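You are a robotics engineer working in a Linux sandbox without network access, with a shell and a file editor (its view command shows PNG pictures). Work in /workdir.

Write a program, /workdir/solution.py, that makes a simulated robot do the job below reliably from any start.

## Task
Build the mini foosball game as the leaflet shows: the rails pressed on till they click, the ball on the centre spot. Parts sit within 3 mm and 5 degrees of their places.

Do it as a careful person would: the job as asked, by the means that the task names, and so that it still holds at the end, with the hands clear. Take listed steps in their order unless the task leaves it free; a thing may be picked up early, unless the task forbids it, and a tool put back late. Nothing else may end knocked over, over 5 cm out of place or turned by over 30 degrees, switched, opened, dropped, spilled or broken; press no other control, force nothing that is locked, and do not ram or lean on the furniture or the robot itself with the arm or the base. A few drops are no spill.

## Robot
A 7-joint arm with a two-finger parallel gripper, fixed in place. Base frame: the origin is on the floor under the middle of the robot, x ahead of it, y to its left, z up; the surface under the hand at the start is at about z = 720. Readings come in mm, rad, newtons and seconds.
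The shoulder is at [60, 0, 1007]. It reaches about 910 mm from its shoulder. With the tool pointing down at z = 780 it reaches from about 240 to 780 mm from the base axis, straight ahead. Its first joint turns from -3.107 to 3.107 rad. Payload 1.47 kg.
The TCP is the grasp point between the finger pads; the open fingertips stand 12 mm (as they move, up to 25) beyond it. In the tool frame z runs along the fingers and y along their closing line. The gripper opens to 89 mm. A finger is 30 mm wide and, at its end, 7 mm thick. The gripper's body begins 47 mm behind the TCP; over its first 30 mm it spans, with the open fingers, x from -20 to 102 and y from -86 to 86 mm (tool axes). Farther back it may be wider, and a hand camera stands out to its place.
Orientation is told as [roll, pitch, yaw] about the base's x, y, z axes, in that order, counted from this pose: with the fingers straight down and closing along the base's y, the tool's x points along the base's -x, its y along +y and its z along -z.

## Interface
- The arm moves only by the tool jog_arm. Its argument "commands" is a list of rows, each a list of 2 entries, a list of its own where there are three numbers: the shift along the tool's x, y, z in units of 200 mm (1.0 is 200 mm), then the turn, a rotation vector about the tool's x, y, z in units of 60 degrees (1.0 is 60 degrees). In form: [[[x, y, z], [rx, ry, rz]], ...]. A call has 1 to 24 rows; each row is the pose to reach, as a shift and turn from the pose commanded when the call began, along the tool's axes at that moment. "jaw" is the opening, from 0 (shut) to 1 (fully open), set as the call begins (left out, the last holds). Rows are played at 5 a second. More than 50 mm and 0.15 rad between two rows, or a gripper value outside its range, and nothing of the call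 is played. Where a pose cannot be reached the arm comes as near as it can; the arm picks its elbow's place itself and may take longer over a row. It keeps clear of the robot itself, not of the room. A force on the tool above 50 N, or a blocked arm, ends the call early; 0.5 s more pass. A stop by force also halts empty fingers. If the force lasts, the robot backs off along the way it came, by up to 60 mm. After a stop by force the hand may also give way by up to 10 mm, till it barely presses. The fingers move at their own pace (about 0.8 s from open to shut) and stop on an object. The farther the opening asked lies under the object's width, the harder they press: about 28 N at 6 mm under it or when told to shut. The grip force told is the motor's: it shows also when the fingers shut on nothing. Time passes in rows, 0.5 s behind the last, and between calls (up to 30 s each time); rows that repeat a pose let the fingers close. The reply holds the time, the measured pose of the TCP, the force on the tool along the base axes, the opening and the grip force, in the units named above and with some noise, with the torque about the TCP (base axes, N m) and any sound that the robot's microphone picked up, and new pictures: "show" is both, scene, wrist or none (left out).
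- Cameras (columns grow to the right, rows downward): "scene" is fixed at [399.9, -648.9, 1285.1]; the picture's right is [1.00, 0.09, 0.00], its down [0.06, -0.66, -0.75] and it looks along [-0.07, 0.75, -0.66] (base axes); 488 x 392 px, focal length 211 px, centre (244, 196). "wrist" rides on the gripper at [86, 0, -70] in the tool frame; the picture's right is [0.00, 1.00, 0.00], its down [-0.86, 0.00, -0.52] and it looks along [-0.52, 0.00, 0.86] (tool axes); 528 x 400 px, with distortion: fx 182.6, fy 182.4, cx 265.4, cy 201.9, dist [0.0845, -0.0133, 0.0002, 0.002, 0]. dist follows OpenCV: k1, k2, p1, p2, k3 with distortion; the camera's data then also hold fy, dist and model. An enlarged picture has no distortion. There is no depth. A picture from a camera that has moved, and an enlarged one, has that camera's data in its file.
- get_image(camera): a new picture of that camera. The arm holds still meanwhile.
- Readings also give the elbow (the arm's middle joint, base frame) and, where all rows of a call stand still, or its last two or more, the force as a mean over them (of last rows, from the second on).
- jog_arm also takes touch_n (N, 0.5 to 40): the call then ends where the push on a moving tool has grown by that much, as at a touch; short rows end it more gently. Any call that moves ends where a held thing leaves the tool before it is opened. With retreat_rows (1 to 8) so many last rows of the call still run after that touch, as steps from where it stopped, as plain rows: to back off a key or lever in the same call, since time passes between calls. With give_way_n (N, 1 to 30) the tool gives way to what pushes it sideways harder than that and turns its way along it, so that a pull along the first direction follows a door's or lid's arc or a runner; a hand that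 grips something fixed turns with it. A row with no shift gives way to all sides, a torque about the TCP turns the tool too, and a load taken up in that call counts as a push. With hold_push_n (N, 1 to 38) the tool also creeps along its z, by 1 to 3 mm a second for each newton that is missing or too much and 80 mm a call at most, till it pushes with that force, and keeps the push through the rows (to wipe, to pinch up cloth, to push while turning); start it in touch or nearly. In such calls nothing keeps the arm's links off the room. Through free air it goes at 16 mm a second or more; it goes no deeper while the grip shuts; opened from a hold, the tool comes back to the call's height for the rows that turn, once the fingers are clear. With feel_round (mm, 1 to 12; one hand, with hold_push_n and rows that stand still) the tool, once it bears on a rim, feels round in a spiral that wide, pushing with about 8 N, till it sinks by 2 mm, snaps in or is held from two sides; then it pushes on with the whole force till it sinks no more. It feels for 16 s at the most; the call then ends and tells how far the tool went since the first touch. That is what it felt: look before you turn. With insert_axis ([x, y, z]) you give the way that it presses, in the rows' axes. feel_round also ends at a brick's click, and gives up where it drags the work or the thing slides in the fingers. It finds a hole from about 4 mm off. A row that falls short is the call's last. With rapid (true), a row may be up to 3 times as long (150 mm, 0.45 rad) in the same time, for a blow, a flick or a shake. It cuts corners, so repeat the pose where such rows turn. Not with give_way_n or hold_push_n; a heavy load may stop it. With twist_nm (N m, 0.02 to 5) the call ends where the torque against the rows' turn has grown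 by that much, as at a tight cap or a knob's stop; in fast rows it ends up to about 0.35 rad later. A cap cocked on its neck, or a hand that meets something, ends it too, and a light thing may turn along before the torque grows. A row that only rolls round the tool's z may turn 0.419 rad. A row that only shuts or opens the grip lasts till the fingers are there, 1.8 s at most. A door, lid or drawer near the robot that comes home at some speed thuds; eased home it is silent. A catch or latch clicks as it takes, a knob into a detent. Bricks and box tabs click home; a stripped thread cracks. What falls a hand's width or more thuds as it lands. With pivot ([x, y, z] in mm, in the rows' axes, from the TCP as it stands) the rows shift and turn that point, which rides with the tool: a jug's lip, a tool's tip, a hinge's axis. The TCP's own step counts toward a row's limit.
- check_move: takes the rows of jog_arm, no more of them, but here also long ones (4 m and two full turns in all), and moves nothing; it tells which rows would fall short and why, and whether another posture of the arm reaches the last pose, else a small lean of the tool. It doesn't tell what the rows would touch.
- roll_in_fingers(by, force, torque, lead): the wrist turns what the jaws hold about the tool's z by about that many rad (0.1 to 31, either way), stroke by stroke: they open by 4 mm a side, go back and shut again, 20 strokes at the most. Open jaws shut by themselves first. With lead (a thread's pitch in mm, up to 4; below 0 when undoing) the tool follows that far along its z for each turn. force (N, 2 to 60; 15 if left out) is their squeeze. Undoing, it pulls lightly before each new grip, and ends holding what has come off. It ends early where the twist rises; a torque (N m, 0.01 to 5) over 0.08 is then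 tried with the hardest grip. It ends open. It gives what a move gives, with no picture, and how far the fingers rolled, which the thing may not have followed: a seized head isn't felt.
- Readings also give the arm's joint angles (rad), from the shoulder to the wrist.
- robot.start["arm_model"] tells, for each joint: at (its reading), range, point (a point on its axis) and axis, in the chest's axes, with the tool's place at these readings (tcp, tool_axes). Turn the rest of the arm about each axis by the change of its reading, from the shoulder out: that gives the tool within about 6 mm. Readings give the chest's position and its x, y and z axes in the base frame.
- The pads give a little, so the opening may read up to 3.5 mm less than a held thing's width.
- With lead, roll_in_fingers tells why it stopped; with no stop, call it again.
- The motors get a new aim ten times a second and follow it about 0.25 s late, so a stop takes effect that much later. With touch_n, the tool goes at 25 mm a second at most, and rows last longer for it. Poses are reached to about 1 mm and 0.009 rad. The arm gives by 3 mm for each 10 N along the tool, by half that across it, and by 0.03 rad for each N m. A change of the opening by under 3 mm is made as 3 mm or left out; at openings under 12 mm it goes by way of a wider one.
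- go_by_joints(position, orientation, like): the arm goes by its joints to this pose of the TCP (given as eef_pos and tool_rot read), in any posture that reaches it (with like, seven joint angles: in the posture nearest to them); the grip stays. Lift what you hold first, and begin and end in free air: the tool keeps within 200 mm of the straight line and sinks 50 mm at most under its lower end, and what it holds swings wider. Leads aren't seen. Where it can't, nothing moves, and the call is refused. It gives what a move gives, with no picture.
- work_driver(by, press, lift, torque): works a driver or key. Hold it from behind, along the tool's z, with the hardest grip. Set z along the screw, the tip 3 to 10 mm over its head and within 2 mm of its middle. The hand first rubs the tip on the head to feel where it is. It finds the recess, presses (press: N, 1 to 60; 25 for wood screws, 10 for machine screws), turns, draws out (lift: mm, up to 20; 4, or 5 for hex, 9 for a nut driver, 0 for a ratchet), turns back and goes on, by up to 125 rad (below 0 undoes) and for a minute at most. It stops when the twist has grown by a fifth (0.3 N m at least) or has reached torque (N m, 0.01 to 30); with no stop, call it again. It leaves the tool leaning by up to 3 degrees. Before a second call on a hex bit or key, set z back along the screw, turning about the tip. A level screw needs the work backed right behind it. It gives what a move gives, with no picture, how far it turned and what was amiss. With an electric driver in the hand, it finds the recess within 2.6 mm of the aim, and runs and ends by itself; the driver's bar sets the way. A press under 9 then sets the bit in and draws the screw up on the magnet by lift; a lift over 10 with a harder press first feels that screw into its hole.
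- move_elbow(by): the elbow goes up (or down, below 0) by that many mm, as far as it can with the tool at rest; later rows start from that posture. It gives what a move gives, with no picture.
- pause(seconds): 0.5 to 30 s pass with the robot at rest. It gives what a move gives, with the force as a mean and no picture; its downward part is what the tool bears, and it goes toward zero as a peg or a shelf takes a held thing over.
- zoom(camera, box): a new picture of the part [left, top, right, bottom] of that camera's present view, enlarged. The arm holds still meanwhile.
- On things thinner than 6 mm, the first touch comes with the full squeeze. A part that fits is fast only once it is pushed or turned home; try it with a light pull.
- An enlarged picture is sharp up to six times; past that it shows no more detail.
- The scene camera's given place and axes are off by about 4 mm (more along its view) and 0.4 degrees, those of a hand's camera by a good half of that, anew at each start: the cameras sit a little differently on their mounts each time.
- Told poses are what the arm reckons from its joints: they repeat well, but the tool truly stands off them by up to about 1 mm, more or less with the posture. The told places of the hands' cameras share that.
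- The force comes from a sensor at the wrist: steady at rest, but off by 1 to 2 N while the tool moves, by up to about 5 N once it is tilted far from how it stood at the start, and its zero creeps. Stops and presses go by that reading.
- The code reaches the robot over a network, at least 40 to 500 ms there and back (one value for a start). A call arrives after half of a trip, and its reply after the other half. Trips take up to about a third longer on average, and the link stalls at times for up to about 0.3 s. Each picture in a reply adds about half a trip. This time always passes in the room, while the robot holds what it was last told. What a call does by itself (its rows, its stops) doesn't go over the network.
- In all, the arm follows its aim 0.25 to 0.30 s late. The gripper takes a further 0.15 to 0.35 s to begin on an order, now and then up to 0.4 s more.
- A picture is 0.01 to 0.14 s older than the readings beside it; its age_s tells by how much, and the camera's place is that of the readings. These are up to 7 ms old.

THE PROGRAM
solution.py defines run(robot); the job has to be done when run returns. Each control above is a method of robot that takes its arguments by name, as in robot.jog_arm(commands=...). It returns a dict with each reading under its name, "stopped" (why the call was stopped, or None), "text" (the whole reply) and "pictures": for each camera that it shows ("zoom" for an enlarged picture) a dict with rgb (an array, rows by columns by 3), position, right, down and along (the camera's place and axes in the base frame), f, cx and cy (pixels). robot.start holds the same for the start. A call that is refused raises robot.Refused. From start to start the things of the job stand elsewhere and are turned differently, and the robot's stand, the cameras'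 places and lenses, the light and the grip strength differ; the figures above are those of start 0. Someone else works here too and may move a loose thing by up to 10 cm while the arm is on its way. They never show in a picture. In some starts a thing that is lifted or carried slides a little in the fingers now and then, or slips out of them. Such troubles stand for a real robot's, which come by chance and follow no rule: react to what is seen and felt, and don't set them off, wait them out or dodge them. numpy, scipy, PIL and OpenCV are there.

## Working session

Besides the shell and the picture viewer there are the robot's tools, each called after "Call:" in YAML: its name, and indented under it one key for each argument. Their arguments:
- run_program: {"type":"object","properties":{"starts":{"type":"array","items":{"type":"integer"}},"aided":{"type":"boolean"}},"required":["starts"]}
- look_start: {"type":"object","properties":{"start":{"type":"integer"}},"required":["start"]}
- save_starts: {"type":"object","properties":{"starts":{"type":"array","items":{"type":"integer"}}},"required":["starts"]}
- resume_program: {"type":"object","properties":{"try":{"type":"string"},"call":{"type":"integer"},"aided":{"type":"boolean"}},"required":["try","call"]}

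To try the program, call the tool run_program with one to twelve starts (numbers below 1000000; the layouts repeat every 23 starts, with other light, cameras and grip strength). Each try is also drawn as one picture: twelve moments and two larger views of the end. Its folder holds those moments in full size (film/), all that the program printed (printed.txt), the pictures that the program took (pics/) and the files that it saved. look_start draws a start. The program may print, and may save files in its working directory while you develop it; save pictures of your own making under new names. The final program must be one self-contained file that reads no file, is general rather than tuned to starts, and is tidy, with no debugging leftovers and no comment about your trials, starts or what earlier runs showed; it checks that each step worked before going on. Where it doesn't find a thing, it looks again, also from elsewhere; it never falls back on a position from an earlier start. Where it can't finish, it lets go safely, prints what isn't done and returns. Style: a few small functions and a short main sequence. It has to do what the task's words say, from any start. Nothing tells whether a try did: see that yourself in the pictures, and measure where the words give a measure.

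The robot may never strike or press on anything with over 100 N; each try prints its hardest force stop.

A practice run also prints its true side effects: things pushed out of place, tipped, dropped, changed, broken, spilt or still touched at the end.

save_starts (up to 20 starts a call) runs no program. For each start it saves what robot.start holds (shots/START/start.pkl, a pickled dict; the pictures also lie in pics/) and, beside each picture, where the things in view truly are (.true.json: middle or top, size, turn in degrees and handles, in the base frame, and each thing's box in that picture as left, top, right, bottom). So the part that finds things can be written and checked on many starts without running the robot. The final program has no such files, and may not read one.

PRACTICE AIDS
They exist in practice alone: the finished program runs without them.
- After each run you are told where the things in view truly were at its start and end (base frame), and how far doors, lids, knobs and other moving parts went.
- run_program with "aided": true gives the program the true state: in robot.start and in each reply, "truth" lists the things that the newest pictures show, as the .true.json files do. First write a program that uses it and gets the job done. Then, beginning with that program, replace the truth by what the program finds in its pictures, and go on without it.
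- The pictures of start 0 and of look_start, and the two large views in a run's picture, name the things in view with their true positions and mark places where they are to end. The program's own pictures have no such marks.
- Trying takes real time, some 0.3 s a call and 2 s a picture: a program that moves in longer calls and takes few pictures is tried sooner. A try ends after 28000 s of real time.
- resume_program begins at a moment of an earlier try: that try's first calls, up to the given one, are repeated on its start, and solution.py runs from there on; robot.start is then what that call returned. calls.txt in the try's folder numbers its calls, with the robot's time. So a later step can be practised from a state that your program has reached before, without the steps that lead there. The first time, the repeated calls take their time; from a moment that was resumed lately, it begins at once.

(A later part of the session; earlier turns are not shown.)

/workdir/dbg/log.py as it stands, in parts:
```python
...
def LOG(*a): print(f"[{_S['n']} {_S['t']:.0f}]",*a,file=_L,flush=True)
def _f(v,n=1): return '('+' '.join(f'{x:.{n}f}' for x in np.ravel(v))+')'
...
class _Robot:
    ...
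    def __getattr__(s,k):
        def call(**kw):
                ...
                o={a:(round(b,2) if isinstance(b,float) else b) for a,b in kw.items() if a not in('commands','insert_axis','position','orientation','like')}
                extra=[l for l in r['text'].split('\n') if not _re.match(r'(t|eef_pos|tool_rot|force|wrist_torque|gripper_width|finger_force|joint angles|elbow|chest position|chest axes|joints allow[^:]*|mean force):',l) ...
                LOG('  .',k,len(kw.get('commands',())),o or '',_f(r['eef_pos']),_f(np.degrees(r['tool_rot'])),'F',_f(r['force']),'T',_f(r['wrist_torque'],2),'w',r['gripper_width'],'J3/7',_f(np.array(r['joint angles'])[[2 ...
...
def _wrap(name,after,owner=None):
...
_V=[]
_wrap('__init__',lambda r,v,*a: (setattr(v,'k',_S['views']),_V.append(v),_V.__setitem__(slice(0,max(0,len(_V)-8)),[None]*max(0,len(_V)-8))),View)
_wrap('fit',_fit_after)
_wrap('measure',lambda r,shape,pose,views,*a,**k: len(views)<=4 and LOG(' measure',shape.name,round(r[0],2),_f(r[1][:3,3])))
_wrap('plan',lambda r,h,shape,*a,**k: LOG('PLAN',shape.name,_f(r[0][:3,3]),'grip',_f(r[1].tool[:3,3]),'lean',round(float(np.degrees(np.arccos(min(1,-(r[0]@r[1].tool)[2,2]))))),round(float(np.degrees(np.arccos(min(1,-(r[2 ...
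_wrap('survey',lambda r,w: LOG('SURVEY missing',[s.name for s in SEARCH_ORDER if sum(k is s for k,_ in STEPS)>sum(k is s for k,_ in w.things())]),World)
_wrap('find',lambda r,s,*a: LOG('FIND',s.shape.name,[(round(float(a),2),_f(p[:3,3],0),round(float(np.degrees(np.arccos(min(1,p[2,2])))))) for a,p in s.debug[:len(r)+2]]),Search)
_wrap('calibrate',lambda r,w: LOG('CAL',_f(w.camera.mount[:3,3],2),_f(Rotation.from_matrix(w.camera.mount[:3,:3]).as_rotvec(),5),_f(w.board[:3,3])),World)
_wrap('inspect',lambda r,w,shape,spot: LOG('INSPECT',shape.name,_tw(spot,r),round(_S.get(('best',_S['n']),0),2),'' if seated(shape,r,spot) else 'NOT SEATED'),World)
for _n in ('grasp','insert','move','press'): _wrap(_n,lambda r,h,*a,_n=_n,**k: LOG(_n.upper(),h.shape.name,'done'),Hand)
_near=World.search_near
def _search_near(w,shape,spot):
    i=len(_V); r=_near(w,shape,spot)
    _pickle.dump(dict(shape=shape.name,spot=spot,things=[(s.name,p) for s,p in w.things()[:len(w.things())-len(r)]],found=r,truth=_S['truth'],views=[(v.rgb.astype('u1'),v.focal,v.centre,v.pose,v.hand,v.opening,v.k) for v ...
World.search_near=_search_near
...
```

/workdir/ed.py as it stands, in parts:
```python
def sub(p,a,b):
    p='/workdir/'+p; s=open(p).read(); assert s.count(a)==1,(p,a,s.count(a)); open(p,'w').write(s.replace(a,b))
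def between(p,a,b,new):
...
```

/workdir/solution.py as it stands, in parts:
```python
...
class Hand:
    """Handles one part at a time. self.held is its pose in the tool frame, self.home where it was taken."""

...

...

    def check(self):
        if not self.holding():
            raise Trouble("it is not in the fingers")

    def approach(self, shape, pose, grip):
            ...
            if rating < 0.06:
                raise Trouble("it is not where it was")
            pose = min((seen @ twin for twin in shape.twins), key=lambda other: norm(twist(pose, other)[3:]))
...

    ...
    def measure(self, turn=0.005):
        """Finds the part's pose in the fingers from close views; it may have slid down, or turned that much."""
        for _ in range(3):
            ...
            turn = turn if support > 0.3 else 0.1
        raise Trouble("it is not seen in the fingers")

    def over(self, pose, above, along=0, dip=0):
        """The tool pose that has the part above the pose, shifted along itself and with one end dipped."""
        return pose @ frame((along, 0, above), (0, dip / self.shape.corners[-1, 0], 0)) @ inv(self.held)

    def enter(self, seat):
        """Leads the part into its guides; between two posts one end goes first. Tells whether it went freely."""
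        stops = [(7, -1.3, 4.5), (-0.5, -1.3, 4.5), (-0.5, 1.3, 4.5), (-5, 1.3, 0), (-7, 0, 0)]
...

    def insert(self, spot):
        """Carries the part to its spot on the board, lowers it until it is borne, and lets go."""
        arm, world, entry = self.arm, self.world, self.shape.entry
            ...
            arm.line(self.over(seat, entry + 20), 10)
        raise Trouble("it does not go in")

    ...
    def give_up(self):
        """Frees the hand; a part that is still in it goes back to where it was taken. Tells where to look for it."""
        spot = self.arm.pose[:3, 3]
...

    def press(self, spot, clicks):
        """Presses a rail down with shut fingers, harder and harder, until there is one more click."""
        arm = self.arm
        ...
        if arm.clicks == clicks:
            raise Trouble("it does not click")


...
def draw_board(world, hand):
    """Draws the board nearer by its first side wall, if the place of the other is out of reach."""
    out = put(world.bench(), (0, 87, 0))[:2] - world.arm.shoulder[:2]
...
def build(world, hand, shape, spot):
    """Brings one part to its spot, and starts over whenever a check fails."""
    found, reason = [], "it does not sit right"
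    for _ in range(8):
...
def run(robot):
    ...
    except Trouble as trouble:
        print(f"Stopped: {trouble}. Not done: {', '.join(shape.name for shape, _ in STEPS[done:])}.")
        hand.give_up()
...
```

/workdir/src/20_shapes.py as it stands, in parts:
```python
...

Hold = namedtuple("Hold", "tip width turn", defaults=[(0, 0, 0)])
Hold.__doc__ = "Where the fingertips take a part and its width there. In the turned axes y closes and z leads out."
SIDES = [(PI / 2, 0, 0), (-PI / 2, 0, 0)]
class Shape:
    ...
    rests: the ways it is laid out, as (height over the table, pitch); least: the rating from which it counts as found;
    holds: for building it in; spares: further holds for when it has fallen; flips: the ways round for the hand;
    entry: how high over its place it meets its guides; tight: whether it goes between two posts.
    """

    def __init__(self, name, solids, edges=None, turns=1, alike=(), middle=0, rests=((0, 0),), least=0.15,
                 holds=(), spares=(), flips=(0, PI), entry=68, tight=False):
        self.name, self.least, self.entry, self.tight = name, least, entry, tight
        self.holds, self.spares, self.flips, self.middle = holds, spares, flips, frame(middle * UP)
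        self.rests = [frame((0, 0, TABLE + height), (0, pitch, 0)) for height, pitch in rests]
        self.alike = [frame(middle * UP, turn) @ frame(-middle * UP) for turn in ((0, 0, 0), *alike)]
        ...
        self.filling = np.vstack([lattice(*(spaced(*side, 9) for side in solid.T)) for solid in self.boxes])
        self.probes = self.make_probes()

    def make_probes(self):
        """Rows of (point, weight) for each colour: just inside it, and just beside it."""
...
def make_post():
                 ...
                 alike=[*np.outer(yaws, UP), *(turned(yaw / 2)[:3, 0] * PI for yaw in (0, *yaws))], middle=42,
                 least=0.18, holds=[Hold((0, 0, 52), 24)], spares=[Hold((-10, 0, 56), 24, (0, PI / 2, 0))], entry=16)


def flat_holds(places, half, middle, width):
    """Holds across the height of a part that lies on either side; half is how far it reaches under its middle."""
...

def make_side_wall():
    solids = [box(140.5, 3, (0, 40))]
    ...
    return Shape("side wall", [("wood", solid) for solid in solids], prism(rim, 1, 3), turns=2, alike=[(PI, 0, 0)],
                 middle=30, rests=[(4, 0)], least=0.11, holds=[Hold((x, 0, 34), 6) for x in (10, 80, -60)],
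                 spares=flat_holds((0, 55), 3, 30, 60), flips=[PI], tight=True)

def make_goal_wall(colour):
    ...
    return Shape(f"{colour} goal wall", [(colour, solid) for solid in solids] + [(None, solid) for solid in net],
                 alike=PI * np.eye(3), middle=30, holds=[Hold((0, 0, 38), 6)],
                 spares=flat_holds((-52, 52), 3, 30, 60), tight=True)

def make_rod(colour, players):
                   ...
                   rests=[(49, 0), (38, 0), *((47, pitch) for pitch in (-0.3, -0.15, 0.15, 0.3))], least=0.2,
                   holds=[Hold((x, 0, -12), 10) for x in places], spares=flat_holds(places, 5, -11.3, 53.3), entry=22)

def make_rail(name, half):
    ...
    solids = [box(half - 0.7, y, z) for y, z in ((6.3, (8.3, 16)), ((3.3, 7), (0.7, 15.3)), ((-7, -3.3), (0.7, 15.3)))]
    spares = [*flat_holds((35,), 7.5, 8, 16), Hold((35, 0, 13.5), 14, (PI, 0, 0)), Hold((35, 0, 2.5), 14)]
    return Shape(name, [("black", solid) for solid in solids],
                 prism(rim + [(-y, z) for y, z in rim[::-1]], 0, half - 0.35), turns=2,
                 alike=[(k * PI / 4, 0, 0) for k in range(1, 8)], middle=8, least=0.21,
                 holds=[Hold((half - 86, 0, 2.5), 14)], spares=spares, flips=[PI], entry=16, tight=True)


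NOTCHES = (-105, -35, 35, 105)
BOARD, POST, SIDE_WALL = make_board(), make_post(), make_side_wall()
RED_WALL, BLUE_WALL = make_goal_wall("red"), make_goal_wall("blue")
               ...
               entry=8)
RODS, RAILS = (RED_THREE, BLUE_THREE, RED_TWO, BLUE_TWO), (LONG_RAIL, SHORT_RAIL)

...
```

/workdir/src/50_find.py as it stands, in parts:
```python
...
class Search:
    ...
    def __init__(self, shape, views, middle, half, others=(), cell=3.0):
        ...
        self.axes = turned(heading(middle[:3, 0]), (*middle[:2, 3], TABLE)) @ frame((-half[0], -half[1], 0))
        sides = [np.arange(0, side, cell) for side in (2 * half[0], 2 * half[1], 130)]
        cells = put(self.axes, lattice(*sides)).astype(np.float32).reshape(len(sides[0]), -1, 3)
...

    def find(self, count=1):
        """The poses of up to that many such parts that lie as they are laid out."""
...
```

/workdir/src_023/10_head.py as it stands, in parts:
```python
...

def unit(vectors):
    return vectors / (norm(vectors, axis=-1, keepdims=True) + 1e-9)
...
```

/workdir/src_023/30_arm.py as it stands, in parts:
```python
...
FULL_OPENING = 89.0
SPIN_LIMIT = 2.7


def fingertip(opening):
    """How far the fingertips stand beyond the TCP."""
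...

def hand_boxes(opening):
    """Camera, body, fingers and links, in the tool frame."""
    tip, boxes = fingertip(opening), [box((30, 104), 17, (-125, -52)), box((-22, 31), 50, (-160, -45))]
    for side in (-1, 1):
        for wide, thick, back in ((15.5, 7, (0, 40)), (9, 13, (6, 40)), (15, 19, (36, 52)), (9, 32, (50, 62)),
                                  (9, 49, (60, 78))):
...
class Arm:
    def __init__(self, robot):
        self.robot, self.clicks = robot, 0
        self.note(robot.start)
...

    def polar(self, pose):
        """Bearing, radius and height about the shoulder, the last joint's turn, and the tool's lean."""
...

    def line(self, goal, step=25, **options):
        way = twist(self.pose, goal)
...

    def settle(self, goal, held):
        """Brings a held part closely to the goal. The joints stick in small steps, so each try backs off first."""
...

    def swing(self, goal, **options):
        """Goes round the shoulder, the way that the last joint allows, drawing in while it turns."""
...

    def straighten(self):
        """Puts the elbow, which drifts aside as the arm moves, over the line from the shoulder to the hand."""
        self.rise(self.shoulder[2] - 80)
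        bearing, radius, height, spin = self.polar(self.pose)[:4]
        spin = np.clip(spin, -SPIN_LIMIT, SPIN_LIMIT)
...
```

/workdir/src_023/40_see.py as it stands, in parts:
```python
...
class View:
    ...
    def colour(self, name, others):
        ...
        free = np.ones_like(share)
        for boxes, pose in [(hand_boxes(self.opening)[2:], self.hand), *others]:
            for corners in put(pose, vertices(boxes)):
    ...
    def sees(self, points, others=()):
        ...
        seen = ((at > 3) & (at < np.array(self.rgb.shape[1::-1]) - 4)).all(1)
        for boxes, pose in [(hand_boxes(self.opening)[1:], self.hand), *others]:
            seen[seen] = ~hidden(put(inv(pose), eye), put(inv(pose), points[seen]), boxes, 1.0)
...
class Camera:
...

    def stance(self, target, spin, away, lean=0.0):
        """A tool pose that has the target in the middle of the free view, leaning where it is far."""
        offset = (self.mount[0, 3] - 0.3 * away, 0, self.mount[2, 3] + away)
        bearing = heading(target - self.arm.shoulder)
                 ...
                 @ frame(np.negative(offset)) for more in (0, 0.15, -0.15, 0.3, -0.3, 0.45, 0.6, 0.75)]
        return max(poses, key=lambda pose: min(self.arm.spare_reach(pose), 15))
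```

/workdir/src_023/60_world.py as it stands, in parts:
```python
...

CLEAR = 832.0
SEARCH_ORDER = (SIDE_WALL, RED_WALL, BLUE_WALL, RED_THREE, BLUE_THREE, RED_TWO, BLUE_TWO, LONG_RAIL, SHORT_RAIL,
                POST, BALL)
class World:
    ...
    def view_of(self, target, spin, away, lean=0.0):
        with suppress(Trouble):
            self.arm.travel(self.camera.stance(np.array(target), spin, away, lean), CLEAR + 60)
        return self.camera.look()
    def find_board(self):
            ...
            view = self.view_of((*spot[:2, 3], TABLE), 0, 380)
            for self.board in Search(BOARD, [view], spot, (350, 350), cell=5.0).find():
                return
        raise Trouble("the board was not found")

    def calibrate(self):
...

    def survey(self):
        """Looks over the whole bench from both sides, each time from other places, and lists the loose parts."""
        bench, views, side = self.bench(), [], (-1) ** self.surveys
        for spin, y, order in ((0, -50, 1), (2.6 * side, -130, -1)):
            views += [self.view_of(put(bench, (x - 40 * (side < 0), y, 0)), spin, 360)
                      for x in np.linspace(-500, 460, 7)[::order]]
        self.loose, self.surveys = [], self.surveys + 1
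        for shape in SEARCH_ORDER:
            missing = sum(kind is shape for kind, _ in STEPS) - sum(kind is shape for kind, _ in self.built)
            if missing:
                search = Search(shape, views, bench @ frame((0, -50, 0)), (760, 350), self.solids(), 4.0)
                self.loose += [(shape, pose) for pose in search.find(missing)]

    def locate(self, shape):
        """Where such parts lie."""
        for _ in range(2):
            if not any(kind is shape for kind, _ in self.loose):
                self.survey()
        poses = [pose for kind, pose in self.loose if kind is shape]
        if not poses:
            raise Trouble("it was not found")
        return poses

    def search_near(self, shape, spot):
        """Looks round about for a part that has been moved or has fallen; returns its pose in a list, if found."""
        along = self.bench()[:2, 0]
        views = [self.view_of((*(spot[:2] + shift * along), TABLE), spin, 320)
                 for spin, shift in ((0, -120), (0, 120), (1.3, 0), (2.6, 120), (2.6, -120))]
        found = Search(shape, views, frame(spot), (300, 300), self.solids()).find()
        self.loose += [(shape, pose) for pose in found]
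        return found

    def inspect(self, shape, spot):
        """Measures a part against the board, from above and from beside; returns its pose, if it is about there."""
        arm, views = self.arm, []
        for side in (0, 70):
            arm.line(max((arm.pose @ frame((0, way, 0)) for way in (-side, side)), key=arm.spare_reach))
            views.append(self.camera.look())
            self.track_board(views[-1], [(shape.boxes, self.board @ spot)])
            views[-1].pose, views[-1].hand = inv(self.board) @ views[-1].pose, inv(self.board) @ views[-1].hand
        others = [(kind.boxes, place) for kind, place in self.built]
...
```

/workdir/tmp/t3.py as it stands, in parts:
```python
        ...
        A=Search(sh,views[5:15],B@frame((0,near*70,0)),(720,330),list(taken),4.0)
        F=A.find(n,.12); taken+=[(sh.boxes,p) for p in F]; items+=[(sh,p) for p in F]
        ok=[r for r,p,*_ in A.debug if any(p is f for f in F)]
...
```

```bash
cd /workdir && cat > /tmp/e3.py <<'EOF'
import sys; sys.path.insert(0,'/workdir')
from ed import *
A='src/30_arm.py'
sub(A,'''SPIN_LIMIT = 2.7
''','''SPIN_LIMIT = 2.7
CLEAR = 832.0
NO_LOAD = [(0, 0, 50)]
''')
between(A,'def hand_boxes','    for side in','''def hand_boxes(opening):
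    """Wrist, camera, body, and then the fingers with their links, in the tool frame."""
    tip = fingertip(opening)
    boxes = [box(45, 45, (-290, -160)), box((30, 104), 17, (-125, -52)), box((-22, 31), 50, (-160, -45))]
''')
sub(A,"self.robot, self.clicks = robot, 0","self.robot, self.clicks, self.turning_radius = robot, 0, 440")
sub(A,'''    def polar(self, pose):''','''    def aloft(self, pose, load=NO_LOAD):
        """The nearest pose within reach in which the hand and its load (points in the tool frame) clear everything."""
        lowest = put(pose, np.vstack([*vertices(hand_boxes(self.opening)), load]))[:, 2].min()
        pose, outward = raised(pose, max(0, CLEAR - lowest)), unit((pose[:3, 3] - self.shoulder) * (1, 1, 0))
        poses = (frame(shift * outward) @ pose for shift in sorted(range(-120, 120, 3), key=abs))
        return next((other for other in poses if self.spare_reach(other) > 3), pose)

    def polar(self, pose):''')
between(A,'    def swing(','    def straighten','''    def swing(self, goal, load=NO_LOAD, **options):
        """Rises and goes round the shoulder to above the goal, drawing in while the last joint turns."""
        if norm(self.aloft(self.pose, load) - self.pose) > 5:
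            self.line(self.aloft(self.pose, load))
        start, end = self.polar(self.pose), self.polar(self.aloft(goal, load))
        way = end - start
        way[0] = wrapped(way[0])
        draw_in = np.clip(start[1] + way[1] / 2 - self.turning_radius, 0, 150) * min(1, abs(way[3]) / 1.2)
        length = np.hypot(way[0] * max(start[1], end[1]), norm(way[1:3])) + 2 * draw_in
        count = int(max(length / 28, (abs(way[0] + way[3]) + norm(way[4:])) / 0.085)) + 3
        shares = np.arange(1, count + 1) / count
        shares -= np.sin(2 * PI * shares) / (6 * PI)
        inward = np.eye(len(way))[1] * draw_in
        poses = [self.from_polar(*(start + share * way - inward * np.sin(PI * share))) for share in (*shares, 1)]
        self.follow([self.aloft(pose, load) for pose in poses], **options)

    def travel(self, goal, **options):
        """Takes the empty hand up, across, and down to the goal."""
        if abs(self.reply["joint angles"][2]) > 0.6:
            self.straighten()
        self.swing(goal, **options)
        if norm(goal - self.pose) > 5:
            self.reach(goal, 15)

''')
sub(A,'''    def settle(self''','''    def reach(self, goal, step):
        if self.line(goal, step, touch_n=5) and norm(goal - self.pose) > 3:
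            raise Trouble("the hand met something")

    def settle(self''')
sub(A,'''        self.rise(self.shoulder[2] - 80)
''','''        self.line(self.aloft(raised(self.pose, max(0, self.shoulder[2] - 80 - self.pose[2, 3]))))
''')
S='src/40_see.py'
sub(S,"hand_boxes(self.opening)[2:]","hand_boxes(self.opening)[3:]")
sub(S,"hand_boxes(self.opening)[1:]","hand_boxes(self.opening)[2:]")

W='src/60_world.py'
sub(W,"CLEAR = 832.0\n","")
sub(W,"spin, away, lean), CLEAR + 60)","spin, away, lean))")
sub(W,'''            for self.board in Search(BOARD, [view], spot, (350, 350), cell=5.0).find():
                return
''','''            for self.board in Search(BOARD, [view], spot, (350, 350), cell=5.0).find():
                self.arm.turning_radius = self.arm.polar(self.board)[1] - 70
                return
''')
between(W,'    def survey(','    def inspect(','''    def survey(self):
        """Looks over the whole bench from both sides, each time from other places, and lists the loose parts."""
        bench, views, side = self.bench(), [], (-1) ** self.surveys
        for spin, y, order in ((0, -50, 1), (2.6 * side, -130, -1)):
            views += [self.view_of(put(bench, (x - 40 * (side < 0), y, 0)), spin, 360)
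                      for x in np.linspace(-500, 460, 7)[::order]]
        self.loose, self.surveys = [], self.surveys + 1
        space = views, bench @ frame((0, -50, 0)), (760, 350)
        for shape in SEARCH_ORDER:
            missing = sum(kind is shape for kind, _ in STEPS) - sum(kind is shape for kind, _ in self.built)
            if missing:
                self.loose += [(shape, pose) for pose in Search(shape, *space, self.solids(), 4.0).find(missing)]
        return space

    def known(self, shape):
        return [pose for kind, pose in self.loose if kind is shape]

    def locate(self, shape):
        """Where such parts lie."""
        for _ in range(2):
            if not self.known(shape):
                space = self.survey()
                if not self.known(shape):
                    self.identify(shape, Search(shape, *space, self.solids(), 4.0).candidates())
        if not self.known(shape):
            raise Trouble("it was not found")
        return self.known(shape)

    def search_near(self, shape, spot):
        """Looks round about for a part that has been moved or has fallen; returns its pose in a list, if found."""
        along = self.bench()[:2, 0]
        views = [self.view_of((*(spot[:2] + shift * along), TABLE), spin, 320)
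                 for spin, shift in ((0, -120), (0, 120), (1.3, 0), (2.6, 120), (2.6, -120))]
        return self.identify(shape, Search(shape, views, frame(spot), (300, 300), self.solids()).candidates())

    def identify(self, shape, guesses):
        """Looks closely at each guess from three sides; the first that proves true is noted and returned in a list."""
        for pose in guesses:
            views = []
            for spin in (-2.1, 0, 2.1):
                with suppress(Trouble):
                    self.arm.travel(self.camera.stance(put(pose, shape.corners).mean(0), spin, 200, slope=0.6))
                views += self.camera.study(shape, pose, 400)
            for shift in (8, 2):
                rating, pose = measure(shape, pose, views, shift, self.solids(), fallen=True)
            if rating > shape.least:
                self.loose.append((shape, frame(pose[:3, 3]) if shape is BALL else pose))
                return self.known(shape)[-1:]
        return []

''')
sub(S,'''    def stance(self, target, spin, away, lean=0.0):
        """A tool pose that has the target in the middle of the free view, leaning where it is far."""
        offset = (self.mount[0, 3] - 0.3 * away,''','''    def stance(self, target, spin, away, lean=0.0, slope=0.3):
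        """A tool pose that has the target in the free view, seen at that slope; it leans where the target is far."""
        offset = (self.mount[0, 3] - slope * away,''')
F='src/50_find.py'
sub(F,'''    def find(self, count=1):''','''    def candidates(self):
        """The few likeliest poses of a part that may lie in any way."""
        found = []
        for rating, pose in sorted(self.rated(3) + self.rated(6, fallen=True), key=lambda entry: -entry[0]):
            if rating > self.shape.least / 3 and all(apart(self.shape, pose, other) > 15 for other in found):
                found.append(pose)
        return found[:3]

    def find(self, count=1):''')
EOF
python3 /tmp/e3.py && grep -n "rise(" src/*.py
```

```text
src/70_hand.py:101:        self.arm.rise(min(self.arm.pose[2, 3] + 25, top[2, 3]), step=5)
src/70_hand.py:102:        self.arm.rise(top[2, 3])
src/70_hand.py:174:        self.arm.rise(self.arm.pose[2, 3] + 30, step=6)
src/70_hand.py:175:        self.arm.rise(CLEAR + 40)
src/90_run.py:75:        world.arm.rise(CLEAR + 120)
```

```bash
cd /workdir && cat > /tmp/e4.py <<'EOF'
import sys; sys.path.insert(0,'/workdir')
from ed import *
H='src/10_head.py'
sub(H,'''def unit(vectors):''','''def gap(one, other):
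    return norm(one[:3, 3] - other[:3, 3])


def unit(vectors):''')
A='src/30_arm.py'
sub(A,"norm(self.aloft(self.pose, load) - self.pose) > 5","gap(self.aloft(self.pose, load), self.pose) > 5")
sub(A,'''        if norm(goal - self.pose) > 5:
            self.reach(goal, 15)
''','''        if gap(goal, self.pose) > 5:
            self.reach([goal])
''')
between(A,'    def line(','    def settle(','''    def path(self, goal, step):
        way = twist(self.pose, goal)
        count = int(max(norm(way[:3]) / step, norm(way[3:]) / 0.1)) + 1
        return [self.pose @ frame(*(way * k / count).reshape(2, 3)) for k in range(1, count + 1)]

    def line(self, goal, step=25, **options):
        return self.follow(self.path(goal, step), **options)

    def reach(self, poses):
        """Goes through the poses with care; nothing may be in the way."""
        if self.follow(poses, touch_n=5) and gap(poses[-1], self.pose) > 3:
            raise Trouble("the hand met something")

''')
sub(A,"self.reach([goal])","self.reach(self.path(goal, 25))")
sub(A,'''            if self.reply["stopped"] or "out of reach" in self.reply["text"] and \\
                    norm(twist(self.pose, poses[:first + 24][-1])[:3]) > 5:
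''','''            short = "out of reach" in self.reply["text"] and gap(self.pose, poses[:first + 24][-1]) > 5
            if self.reply["stopped"] or short:
''')
S='src/40_see.py'
sub(S,"        return max(poses, key=lambda pose: min(self.arm.spare_reach(pose), 15))","        return self.arm.aloft(max(poses, key=lambda pose: min(self.arm.spare_reach(pose), 15)))")
W='src/60_world.py'
sub(W,"self.arm.travel(self.camera.stance(put(pose, shape.corners).mean(0), spin, 200, slope=0.6))",
 "self.arm.travel(self.camera.stance(put(pose, shape.corners).mean(0), spin, 200, slope=0.6), jaw=1)")

P='src/20_shapes.py'
between(P,'Hold = namedtuple','SIDES =','''Hold = namedtuple("Hold", "tip width turn flips", defaults=[(0, 0, 0), (0, PI)])
Hold.__doc__ = """Where the fingertips take a part, its width there, and the ways round for the hand.
In the turned axes the fingers close along y and come from z."""
''')
sub(P,'''    holds: for building it in; spares: further holds for when it has fallen; flips: the ways round for the hand;
    entry: how high over its place it meets its guides; tight: whether it goes between two posts.
''','''    holds: for building it in; entry: how high over its place it meets its guides; tight: it goes between two posts;
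    spares and stages: further holds for when it has fallen, and where it is then set down, as (place, yaw, roll).
''')
sub(P,"holds=(), spares=(), flips=(0, PI), entry=68, tight=False):","holds=(), entry=68, tight=False, spares=(), stages=()):")
sub(P,"        self.holds, self.spares, self.flips, self.middle = holds, spares, flips, frame(middle * UP)\n",
"""        self.holds, self.spares, self.middle = holds, spares, frame(middle * UP)
        self.stages = [turned(yaw, at) @ frame(turn=(roll, 0, 0)) @ inv(self.middle) for at, yaw, roll in stages]
""")
sub(P,'''        self.probes = self.make_probes()
''','''        self.points, self.probes = np.vstack([self.edges[:, :3], self.filling]), self.make_probes()
''')
sub(P,'''least=0.18, holds=[Hold((0, 0, 52), 24)], spares=[Hold((-10, 0, 56), 24, (0, PI / 2, 0))], entry=16)''',
'''least=0.18, holds=[Hold((0, 0, 52), 24)], entry=16, spares=[Hold((-10, 0, 56), 24, (0, PI / 2, 0))],
                 stages=[((0, 0, 66), 0, 0), ((0, 0, 66), PI / 4, 0), ((0, 0, 36), 0, PI / 2)])''')
between(P,'def flat_holds','def make_side_wall','''def flat_holds(places, depth, middle, width):
    """Holds across the height of a part that lies on either side; the fingertips reach that far under its middle."""
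    return [Hold((x, depth * np.sign(turn[0]), middle), width, turn) for x in places for turn in SIDES]


''')
sub(P,'''holds=[Hold((x, 0, 34), 6) for x in (10, 80, -60)],
                 spares=flat_holds((0, 55), 3, 30, 60), flips=[PI], tight=True)''','''tight=True,
                 holds=[Hold((x, 0, 34), 6, flips=[PI]) for x in (10, 80, -60)],
                 spares=flat_holds((0, 60, -60), 1.5, 30, 60), stages=ON_POSTS)''')
sub(P,'''holds=[Hold((0, 0, 38), 6)],
                 spares=flat_holds((-52, 52), 3, 30, 60), tight=True)''','''holds=[Hold((0, 0, 38), 6)], tight=True,
                 spares=flat_holds((-52, 52), 1.5, 30, 60), stages=ON_POSTS)''')
sub(P,'''holds=[Hold((x, 0, -12), 10) for x in places], spares=flat_holds(places, 5, -11.3, 53.3), entry=22)''',
'''holds=[Hold((x, 0, -12), 10) for x in places], entry=22, spares=flat_holds(places, 1.5, -11.3, 53.3),
                   stages=product([(x, 0, 67) for x in NOTCHES], ACROSS, (0, *ACROSS)))''')
sub(P,'''    spares = [*flat_holds((35,), 7.5, 8, 16), Hold((35, 0, 13.5), 14, (PI, 0, 0)), Hold((35, 0, 2.5), 14)]
''','''    spares = [hold for x in (0, 45, -45)
              for hold in (*flat_holds([x], 4.5, 8, 16), Hold((x, 0, 13.5), 14, (PI, 0, 0)), Hold((x, 0, 2.5), 14))]
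''')
sub(P,'''holds=[Hold((half - 86, 0, 2.5), 14)], spares=spares, flips=[PI], entry=16, tight=True)''',
'''holds=[Hold((half - 86, 0, 2.5), 14, flips=[PI])], entry=16, tight=True, spares=spares,
                 stages=product([(x, -200, 8) for x in (-15, 15)], [0], (0, PI / 2, PI)))''')
sub(P,'''NOTCHES = (-105, -35, 35, 105)
''','''NOTCHES, ACROSS = (-105, -35, 35, 105), (-PI / 2, PI / 2)
ON_POSTS = list(product([(-147, 0, 95), (147, 0, 95)], ACROSS, ACROSS))
''')
EOF
python3 /tmp/e4.py
cat > src/70_hand.py <<'EOF'
# ---------------------------------------------------------------- choosing a grip

Grip = namedtuple("Grip", "tool width opening dislike")
Plan = namedtuple("Plan", "cost pose grip goal")
AWKWARD = 150


def grips(holds):
    """The ways to take a part by these holds, with the tool's pose in the part's axes."""
    for (rank, hold), lean, slack in product(enumerate(holds), 0.18 * np.arange(-4, 5), (12, 6)):
        pad = frame(hold.tip, hold.turn) @ frame((10 * np.cos(lean) + 15.5 * abs(np.sin(lean))) * UP, (0, lean, 0))
        for flip in hold.flips:
            tool = pad @ turned(flip) @ DOWN @ frame((0, 0, 10 - fingertip(hold.width)))
            yield Grip(tool, hold.width, hold.width + slack, 0.7 * rank + 10 * lean ** 2 + 12 - slack)


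def meeting(pose, grip):
    """The tool pose and opening for a grip. The faces of a wall that lies flat are met aslant, from a little above."""
    slant = -0.3 * pose[2, 1] * (grip.width == 6 and abs(pose[2, 1]) > 0.9)
    return pose @ frame(18 * UP, (slant, 0, 0)) @ frame(-18 * UP) @ grip.tool, grip.opening + 95 * abs(slant)


def obstacles(world):
    """Points on all known parts, and on the leaflet's stand behind the board."""
    behind = lattice(spaced(-330, 330, 12), [0], spaced(0, 270, 12))
    behind[:, 1] = 120 + 0.45 * behind[:, 2]
    return np.vstack([put(world.bench(), behind), *(put(pose, shape.points) for shape, pose in world.things()[1:])])


def strain(world, tool, opening, points):
    """How awkward a tool pose is: near the arm's limits, or with the hand near the table, the board or the points."""
    arm, boxes, local = world.arm, hand_boxes(opening), put(inv(tool), points)
    corners = put(inv(world.board) @ tool, vertices(boxes)).reshape(-1, 3)
    above = np.minimum(corners[:, 2] + 24, distance(corners, BOARD.boxes))
    near = local[(local[:, 2] < 35) & (abs(local[:, :2]).max(1) < 115)]
    room = distance(near, boxes).min(initial=min(above[:24].min() - 10, above.min() + 4))
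    spare = min(arm.spare_reach(tool), arm.spare_reach(raised(tool, 100)) + 10)
    spin, lean = abs(arm.polar(tool)[3]), np.arccos(np.clip(-tool[2, 2], -1, 1))
    shortfalls = np.array([(35 - spare) / 12, -spare, (spin - 2.4) * 5, (spin - 2.85) * 60, 5 - room, -4 * room,
                           (lean - 1.35) * 200])
    return np.sum(np.maximum(shortfalls, 0) ** 2)


def plan(hand, shape, sources, goals, holds):
    """Chooses a part, a grip and a goal, upright if it can be, so that the hand has room and reach at both ends."""
    world, points, best = hand.world, obstacles(hand.world), Plan(np.inf, None, None, None)
    goals = [goal @ twin for goal in goals for twin in shape.twins]
    for grip in sorted(grips(holds), key=lambda grip: grip.dislike):
        placing = []
        for pose in (source @ twin for source in sources for twin in shape.twins if grip.dislike < best.cost):
            tool, opening = meeting(pose, grip)
            cost = grip.dislike + strain(world, tool, opening, points) + 20 * hand.misses(tool, opening)
            if cost < best.cost:
                placing = placing or [strain(world, goal @ grip.tool, grip.width + 12, points) + 100 * (goal[2, 2] < 0.5)
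                                      for goal in goals]
                for goal, more in zip(goals, placing):
                    turn = abs(world.arm.polar(tool)[3] - world.arm.polar(goal @ grip.tool)[3])
                    best = min(best, Plan(cost + more + 0.3 * turn, pose, grip, goal), key=lambda entry: entry.cost)
    return best


def detour(hand, shape, sources, goal):
    """A plan that takes a part to a free place from which it can be built in."""
    world = hand.world
    others = [(kind, pose) for kind, pose in world.things()[1:] if not any(pose is source for source in sources)]
    stages = [stage for stage in (world.bench() @ stage for stage in shape.stages)
              if all(distance(put(inv(pose) @ stage, shape.points), kind.boxes).min() > -0.5 for kind, pose in others)]
    if shape in WALLS:
        stages = [stage for stage in stages if plan(hand, shape, [stage], [goal], shape.holds).cost < AWKWARD]
    return plan(hand, shape, sources, stages, [*shape.holds, *shape.spares])


# ---------------------------------------------------------------- taking and placing

class Hand:
    """Handles one part at a time. self.held is its pose in the tool frame, self.home where it was taken."""

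    def __init__(self, world):
        self.world, self.arm, self.camera = world, world.arm, world.camera
        self.shape, self.held, self.home, self.width, self.missed = None, None, None, 0, []

    def misses(self, tool, opening):
        """How often such a grip has failed."""
        return sum(norm(twist(tool, other) / (15, 15, 15, 0.3, 0.3, 0.3)) < 1 and opening > tried - 1
                   for other, tried in self.missed)

    def holding(self):
        return self.held is not None and -4.5 < self.arm.opening - self.width < 1.5

    def check(self):
        if not self.holding():
            raise Trouble("it is not in the fingers")

    def approach(self, shape, pose, grip):
        """Brings the open fingers before a part; an upright one is measured twice on the way. Returns its pose."""
        tool, opening = meeting(pose, grip)
        if pose[2, 2] < 0.8 or tool[2, 2] > -0.7:
            self.arm.travel(tool @ frame(-45 * UP), jaw=opening / FULL_OPENING)
            return pose
        for height, shift in ((CLEAR + 50, 7), (put(pose, shape.corners)[:, 2].max() + 45, 3)):
            tool = pose @ grip.tool
            hover = tool @ frame((height - tool[2, 3]) / tool[2, 2] * UP)
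            if shift > 3:
                self.arm.travel(self.arm.aloft(hover), jaw=opening / FULL_OPENING)
            else:
                self.arm.reach(self.arm.path(hover, 25))
            rating, seen = measure(shape, pose, self.camera.study(shape, pose, 400), shift, self.world.solids())
            if rating < 0.06:
                raise Trouble("it is not where it was")
            pose = min((seen @ twin for twin in shape.twins), key=lambda other: norm(twist(pose, other)[3:]))
        return pose

    def grasp(self, shape, pose, grip):
        self.world.forget(shape, pose)
        self.shape, self.width = shape, grip.width
        self.home = self.approach(shape, pose, grip)
        tool, opening = meeting(self.home, grip)
        self.missed.append((tool, opening))
        self.arm.reach([tool @ frame(back * UP) for back in np.linspace(twist(tool, self.arm.pose)[2], 0, 14)])
        self.arm.jaws(max(0, grip.width - 9))
        self.held = inv(grip.tool)
        self.check()
        self.missed.pop()

    def carry(self, pose):
        """Lifts the part gently and takes it to above the pose."""
        self.arm.line(raised(self.arm.pose, 25), 5)
        self.check()
        self.arm.swing(pose @ inv(self.held), put(self.held, self.shape.corners))

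    def measure(self, turn=0.005):
        """Finds the part's pose in the fingers from close views; it may have slid down, or turned that much."""
        for _ in range(3):
            self.check()
            tool, before = self.arm.pose, self.held
            views = self.camera.study(self.shape, tool @ before)
            fits = [fit(self.shape, raised(tool @ before, -sunk), views, (slide, 0.5, slide, 0.001, turn, 0.001),
                        tool @ frame((0, 0, 15))) for sunk, slide in ((0, 2), (4, 5), (11, 5), (18, 5))]
            pose, support = max((fits[0][0], fits[0][1] + 0.02), *fits, key=lambda result: result[1])
            self.held = inv(tool) @ pose
            if support > 0.3 and apart(self.shape, before, self.held) < 5:
                return
            turn = turn if support > 0.3 else 0.1
        raise Trouble("it is not seen in the fingers")

    def over(self, pose, above, along=0, dip=0):
        """The tool pose that has the part above the pose, shifted along itself and with one end dipped."""
        return pose @ frame((along, 0, above), (0, dip / self.shape.corners[-1, 0], 0)) @ inv(self.held)

    def enter(self, seat):
        """Leads the part into its guides; between two posts one end goes first. Tells whether it went freely."""
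        stops = [(7, -1.3, 4.5), (-0.5, -1.3, 4.5), (-0.5, 1.3, 4.5), (-5, 1.3, 0), (-7, 0, 0)]
        stops = np.array(stops if self.shape.tight else [(2.5, 0, 0), (-8, 0, 0)]) + (self.shape.entry, 0, 0)
        path = [row for one, other in zip(stops, stops[1:]) for row in np.linspace(one, other, 6)[1:]]
        self.arm.settle(self.over(seat, *stops[0]), self.held)
        torque = np.array(self.arm.reply["wrist_torque"])
        touched = self.arm.follow([self.over(seat, *row) for row in path], touch_n=4)
        return not touched and abs((self.arm.reply["wrist_torque"] - torque) @ self.arm.pose[:3, 1]) < 0.2

    def insert(self, spot, turn):
        """Carries the part to its spot on the board, lowers it until it is borne, and lets go."""
        arm, world, entry = self.arm, self.world, self.shape.entry
        self.carry(world.board @ spot)
        for attempt in range(5):
            self.measure(0.1 if attempt else turn)
            arm.line(self.over(world.board @ spot, entry + 8), 8, touch_n=5)
            world.track_board(self.camera.look(), [(self.shape.boxes, arm.pose @ self.held)])
            self.measure()
            seat = world.board @ spot
            if self.enter(seat):
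                arm.line(self.over(seat, -0.5), 4, touch_n=6)
            elif self.shape is POST and arm.pose[2, 3] < self.over(seat, entry + 1.5)[2, 3]:
                arm.follow([arm.pose] * 2, hold_push_n=8, feel_round=2, insert_axis=list(-arm.pose[2, :3]))
            self.check()
            if arm.pose[2, 3] - self.over(seat, 0)[2, 3] < 4:
                return self.let_go()
            arm.line(self.over(seat, entry + 20), 10)
        raise Trouble("it does not go in")

    def set_down(self, pose):
        """Carries the part to the pose, lowers it until it is borne, and lets go."""
        self.carry(pose)
        if not self.arm.line(raised(pose, 20) @ inv(self.held), 10, touch_n=5):
            self.arm.line(raised(pose, -8) @ inv(self.held), 2, touch_n=3)
        self.check()
        self.let_go()

    def let_go(self):
        self.held = None
        self.arm.jaws(max(self.width + 10, self.arm.opening))
        self.arm.line(self.arm.pose @ frame(-35 * UP), 6)
        self.arm.line(self.arm.aloft(self.arm.pose))

    def give_up(self):
        """Frees the hand; a part that is still in it goes back to where it was taken. Tells where to look for it."""
        with suppress(Trouble):
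            if self.holding():
                self.set_down(self.home)
                return self.home[:3, 3]
        spot = self.arm.pose[:3, 3]
        with suppress(Trouble):
            self.let_go()
        return spot

    def touch(self, place):
        """Sets the shut fingertips down on the place; returns the tool pose that belongs to it."""
        arm, points = self.arm, obstacles(self.world)
        tool = min((raised(place, fingertip(0)) @ turned(flip) @ DOWN for flip in (0, PI)),
                   key=lambda pose: strain(self.world, pose, 0, points) + norm(twist(arm.pose, pose)[3:]))
        arm.travel(raised(tool, 25), jaw=0)
        arm.line(raised(tool, -5), 3, touch_n=4)
        return tool

    def tip_over(self, pose):
        """Tips a rail on the bench over by its far edge, away from the robot; returns where it should then be."""
        axes = turned(heading(self.world.bench()[:3, 0]), (pose @ self.shape.middle)[:3, 3])
        self.touch(axes @ frame((0, 9, 7)))
        self.arm.line(frame(22 * axes[:3, 1]) @ self.arm.pose, 2)
        self.arm.line(raised(self.arm.pose, 30), 10)
        return axes @ frame((0, 15, 0), (-PI / 2, 0, 0)) @ inv(axes) @ pose

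    def press(self, spot, clicks):
        """Presses a rail down with shut fingers, harder and harder, until there is one more click."""
        arm = self.arm
        for along in (0, 50, -50):
            if arm.clicks > clicks:
                return
            tool = self.touch(self.world.board @ spot @ frame((along, 0, 16)))
            with suppress(Trouble):
                while arm.clicks == clicks and arm.reply["force"][2] < 44 and abs(arm.pose[2, 3] - tool[2, 3]) < 5:
                    arm.follow([frame(np.multiply(arm.reply["force"], (0.15, 0.15, 0)) - 2.5 * UP) @ arm.pose])
            arm.line(raised(tool, 60), 10)
        if arm.clicks == clicks:
            raise Trouble("it does not click")


EOF
cat > src/90_run.py <<'EOF'
# ---------------------------------------------------------------- the job

REACH = 695.0


def draw_board(world, hand):
    """Draws the board nearer by its first side wall, if the place of the other is out of reach."""
    arm, out = world.arm, put(world.bench(), (0, 87, 0))[:2] - world.arm.shoulder[:2]
    if norm(out) < REACH + 10:
        return
    shift = frame((*(out * (REACH / norm(out) - 1)), 0))
    for shape, pose in world.loose:
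        if distance(put(inv(shift @ world.board) @ pose, shape.filling), BOARD.boxes).min() < 12:
            _, pose, grip, goal = plan(hand, shape, [pose], [shift @ pose], [*shape.holds, *shape.spares])
            hand.grasp(shape, pose, grip)
            hand.set_down(goal)
            world.loose.append((shape, goal))
    wall = world.board @ world.built[-1][1]
    _, pose, grip, _ = plan(hand, SIDE_WALL, [wall], [shift @ wall], SIDE_WALL.holds[:1])
    hand.shape, hand.width = SIDE_WALL, grip.width
    arm.travel(pose @ grip.tool @ frame(-60 * UP), jaw=grip.opening / FULL_OPENING)
    arm.reach(arm.path(pose @ grip.tool, 5))
    arm.jaws(0)
    before = arm.pose
    arm.line(shift @ before, 4, touch_n=30)
    world.board = frame((*(arm.pose - before)[:2, 3], 0)) @ world.board
    hand.let_go()
    world.check_board()


def restage(world, hand, shape, way):
    """Sets a part down so that it can be taken the right way, and finds it there; a rod swings upright by itself."""
    hand.grasp(shape, way.pose, way.grip)
    hand.set_down(way.goal)
    pose = level(way.goal) if shape in RODS else way.goal
    if shape in RAILS and pose[2, 2] < 0.5:
        pose = hand.tip_over(pose)
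    return world.identify(shape, [pose]) or world.search_near(shape, pose[:3, 3])


def seated(shape, pose, spot):
    miss = twist(spot, pose)
    return norm(miss[:2]) < 2.2 and abs(miss[2]) < 3.5 and (shape is BALL or norm(miss[3:]) < 0.08)


def build(world, hand, shape, spot):
    """Brings one part to its spot. Whenever a check fails, the part is found anew and taken again."""
    found, reason = [], "it does not sit right"
    for attempt in range(12):
        sources, hand.shape = found or world.locate(shape), shape
        try:
            if shape is SIDE_WALL and world.built[-1][0] is SIDE_WALL:
                draw_board(world, hand)
            way = plan(hand, shape, sources, [world.board @ spot], shape.holds)
            other = detour(hand, shape, sources, world.board @ spot) if way.cost > AWKWARD else way
            if min(way.cost, other.cost) > 5 * AWKWARD:
                raise Trouble("the hand cannot get at it")
            if other.cost < way.cost:
                found = restage(world, hand, shape, other)
                continue
            hand.grasp(shape, way.pose, way.grip)
            hand.insert(inv(world.board) @ way.goal, 0.03 if attempt else 0.005)
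            pose = world.inspect(shape, spot)
            if seated(shape, pose, spot):
                return world.built.append((shape, spot))
            found = world.identify(shape, [world.board @ pose]) or [world.board @ pose]
        except Trouble as trouble:
            reason, last_seen = trouble, hand.give_up()
            world.check_board()
            found = world.search_near(hand.shape, last_seen)
            found = found if hand.shape is shape else []
    raise Trouble(reason)


def run(robot):
    world = World(robot)
    hand, done = Hand(world), 0
    try:
        world.arm.straighten()
        world.find_board()
        world.calibrate()
        for shape, spot in world.steps():
            clicks = world.arm.clicks
            build(world, hand, shape, spot)
            if shape in RAILS:
                hand.press(spot, clicks)
            done += 1
    except Trouble as trouble:
        print(f"Stopped: {trouble}. Not done: {', '.join(shape.name for shape, _ in STEPS[done:])}.")
        hand.give_up()
    with suppress(Trouble):
        world.arm.line(world.arm.aloft(raised(world.arm.pose, 70)))
EOF
python3 - <<'EOF'
import sys; sys.path.insert(0,'/workdir')
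from ed import *
sub('src/20_shapes.py',"RODS, RAILS = (RED_THREE, BLUE_THREE, RED_TWO, BLUE_TWO), (LONG_RAIL, SHORT_RAIL)","WALLS, RAILS = (SIDE_WALL, RED_WALL, BLUE_WALL), (LONG_RAIL, SHORT_RAIL)\nRODS = (RED_THREE, BLUE_THREE, RED_TWO, BLUE_TWO)")
between('src/60_world.py','SEARCH_ORDER =','\n\nclass','SEARCH_ORDER = (*WALLS, *RODS, *RAILS, POST, BALL)\n')
L='dbg/log.py'
between(L,"_wrap('plan'","_wrap('survey'","""def _lean(p): return round(float(np.degrees(np.arccos(np.clip(-p[2,2],-1,1)))))
def _ptxt(r,h): return 'none' if r.pose is None else ' '.join(map(str,(round(r.cost),_f(r.pose[:3,3]),'up',_f(r.pose[2,:3],2),'grip',_f(r.grip.tool[:3,3]),r.grip.opening,'lean',_lean(r.pose@r.grip.tool),_lean(r.goal@r.grip.tool),'spin',round(h.arm.polar(r.pose@r.grip.tool)[3],2),round(h.arm.polar(r.goal@r.grip.tool)[3],2),'to',_f((inv(h.world.bench())@r.goal)[:3,3],0),_f(r.goal[2,:3],0))))
_wrap('plan',lambda r,h,shape,*a,**k: LOG('PLAN',shape.name,_ptxt(r,h)))
""")
between(L,"_wrap('find'","_wrap('calibrate'","""_wrap('rated',lambda r,s,n,fallen=False: LOG('FALLEN' if fallen else 'FIND',s.shape.name,*[f'{a:.2f}{_f(p[:3,3],0)}{_f(p[2,:3],1)}' for a,p in r[:n//2+1]]),Search)
_wrap('identify',lambda r,w,shape,g: LOG('IDENTIFY',shape.name,len(g),*[_f(p[:3,3])+_f(p[2,:3],2) for p in r]),World)
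""")
sub(L,"('grasp','insert','move','press')","('grasp','insert','set_down','press','tip_over')")
sub(L,"round(r[0],2),_f(r[1][:3,3])))","round(r[0],2),_f(r[1][:3,3]),_f(r[1][2,:3],2)))")
sub(L,"for v in _V[i:]])","for v in _V[i:] if v])")
sub(L,"[None]*max(0,len(_V)-8)","[None]*max(0,len(_V)-20)")
sub(L,"slice(0,max(0,len(_V)-8))","slice(0,max(0,len(_V)-20))")
sub('tmp/t3.py',"F=A.find(n,.12);","R=A.rated(2+2*n); A.rated=lambda c: R; A.debug=R; F=A.find(n);")
EOF
sed -i 's/|MOVE|/|SET_DOWN|TIP_OVER|IDENTIFY|/' sm.sh
./build.sh dbg/log.py && python3 -c "import solution" && (cd tmp; (python3 t3.py 1 2 4 6 7 > a.txt 2>&1 &) ; python3 t3.py 10 12 17 20 21 > b.txt 2>&1; sleep 15; cat a.txt b.txt)
```

```text
== 1 side  0.34/0.05; red g 0.49/0.06; blue  0.50/0.01; red 3 0.58/0.22; blue  0.58/0.25; red 2 0.55/0.02; blue  0.60/0.14; long  0.46/0.29; short 0.29/0.10; corne 0.22/0.12; ball 0.68/0.54; t 63
== 2 side  0.23/0.00; red g 0.43/0.08; blue  0.39/0.01; red 3 0.42/0.14; blue  0.41/0.10; red 2 0.42/0.00; blue  0.49/0.02; long  0.46/0.03; short 0.35/0.08; corne 0.27/0.07; ball 0.52/0.10; t 63
== 4 side  0.30/0.00; red g 0.49/0.08; blue  0.40/0.01; red 3 0.40/0.25; blue  0.40/0.06; red 2 0.46/0.02; blue  9.00/0.06; long  0.28/0.05; short 0.26/0.08; corne 0.34/0.04; ball 0.44/0.03; MISS blue 2-player rod 0 [18] []; t 62
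== 6 side  0.28/0.07; red g 0.47/0.07; blue  0.52/0.01; red 3 0.56/0.22; blue  0.56/0.22; red 2 0.51/0.00; blue  0.57/0.01; long  0.45/0.27; short 0.38/0.11; corne 0.25/0.12; ball 0.51/0.09; t 62
== 7 side  0.39/0.00; red g 0.49/0.08; blue  0.40/0.01; red 3 0.50/0.25; blue  0.45/0.22; red 2 0.52/0.12; blue  0.53/0.06; long  0.45/0.24; short 0.60/0.09; corne 0.30/0.17; ball 0.43/0.01; MISS corner post 3 [0] [0. 0. 0.]; t 63
== 10 side  0.31/0.07; red g 0.51/0.08; blue  0.54/0.05; red 3 0.59/0.16; blue  0.54/0.22; red 2 0.53/0.00; blue  0.59/0.02; long  0.51/0.19; short 0.42/0.15; corne 0.41/0.08; ball 0.52/0.01; t 62
== 12 side  0.32/0.05; red g 0.52/0.01; blue  0.56/0.01; red 3 0.53/0.25; blue  0.62/0.23; red 2 0.54/0.00; blue  0.59/0.01; long  0.49/0.17; short 0.41/0.13; corne 0.36/0.14; ball 0.60/0.07; t 62
== 17 side  0.31/0.05; red g 0.54/0.07; blue  0.45/0.01; red 3 0.50/0.23; blue  0.56/0.23; red 2 0.50/0.00; blue  0.57/0.00; long  0.47/0.03; short 0.32/0.11; corne 0.35/0.12; ball 0.42/0.00; t 58
== 20 side  0.18/0.00; red g 0.49/0.02; blue  0.52/0.05; red 3 0.51/0.22; blue  0.55/0.23; red 2 0.55/0.00; blue  0.58/0.12; long  0.45/0.14; short 0.38/0.08; corne 0.35/0.16; ball 0.49/0.04; MISS red 3-player rod 1 [10] [-8.]; t 64
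== 21 side  0.43/0.00; red g 0.57/0.00; blue  0.51/0.00; red 3 0.55/0.22; blue  0.55/0.24; red 2 0.58/0.00; blue  0.61/0.00; long  0.53/0.08; short 0.38/0.09; corne 0.43/0.11; ball 0.48/0.08; t 64
```

```bash
cd /workdir/tmp && cat > t24.py <<'EOF'
from ds import *
import time
cal=pickle.load(open('/workdir/tmp/cal.pkl','rb'))
s=4; d,cam,views,T=load(s); X,B=cal[s]
for v in views: v.pose=v.pose@X
near=-np.sign(B[:3,1]@(B[:3,3]-cam.arm.shoulder))
taken=[(BOARD.boxes,B)]+[(NAMES[t['name']].boxes,tpose(t)) for t in T if 'rod' in t['name'] and t['tilt']<5]
print([t for t in T if t['name']=='blue two-player rod'])
A=Search(BLUE_TWO,views[5:15],B@frame((0,near*70,0)),(720,330),list(taken),4.0)
for f in (0,1):
    t0=time.time(); R=A.rated(4+2*f,bool(f)); print(f,round(time.time()-t0),[(round(r,2),p[:3,3].round().tolist(),p[2,:3].round(2).tolist()) for r,p in R[:3]])
ims=[draw(v,[(BLUE_TWO,R[0][1])],2) for v in views[5:15] if v.sees(R[0][1][None,:3,3]).all()]
def crop(v,im):
    u,w=(v.pixels(R[0][1][:3,3])*2).astype(int); return im[max(0,w-200):w+200,max(0,u-200):u+200]
vs=[v for v in views[5:15] if v.sees(R[0][1][None,:3,3]).all()]
sheet([crop(v,i) for v,i in zip(vs,ims)][:3],'o',3)
EOF
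python3 t24.py
```

```text
[{'name': 'blue two-player rod', 'centre': [755.0, 385.0, 758.0], 'size': [16.0, 273.0, 54.0], 'yaw': 103.0, 'tilt': 18, 'foot_top_z': [691.0, 826.0]}]
0 3 [(np.float64(0.08), [426.0, 78.0, 768.0], [-0.01, 0.0, 1.0]), (np.float64(-0.0), [668.0, 654.0, 751.0], [-0.05, -0.05, 1.0]), (np.float64(-0.01), [578.0, 698.0, 776.0], [0.03, -0.03, 1.0])]
1 12 [(np.float64(0.19), [739.0, 380.0, 775.0], [-0.32, 0.71, 0.63]), (np.float64(0.13), [745.0, 372.0, 765.0], [-0.27, 0.59, -0.76]), (np.float64(0.07), [748.0, 356.0, 751.0], [-0.19, 0.97, -0.12])]
```

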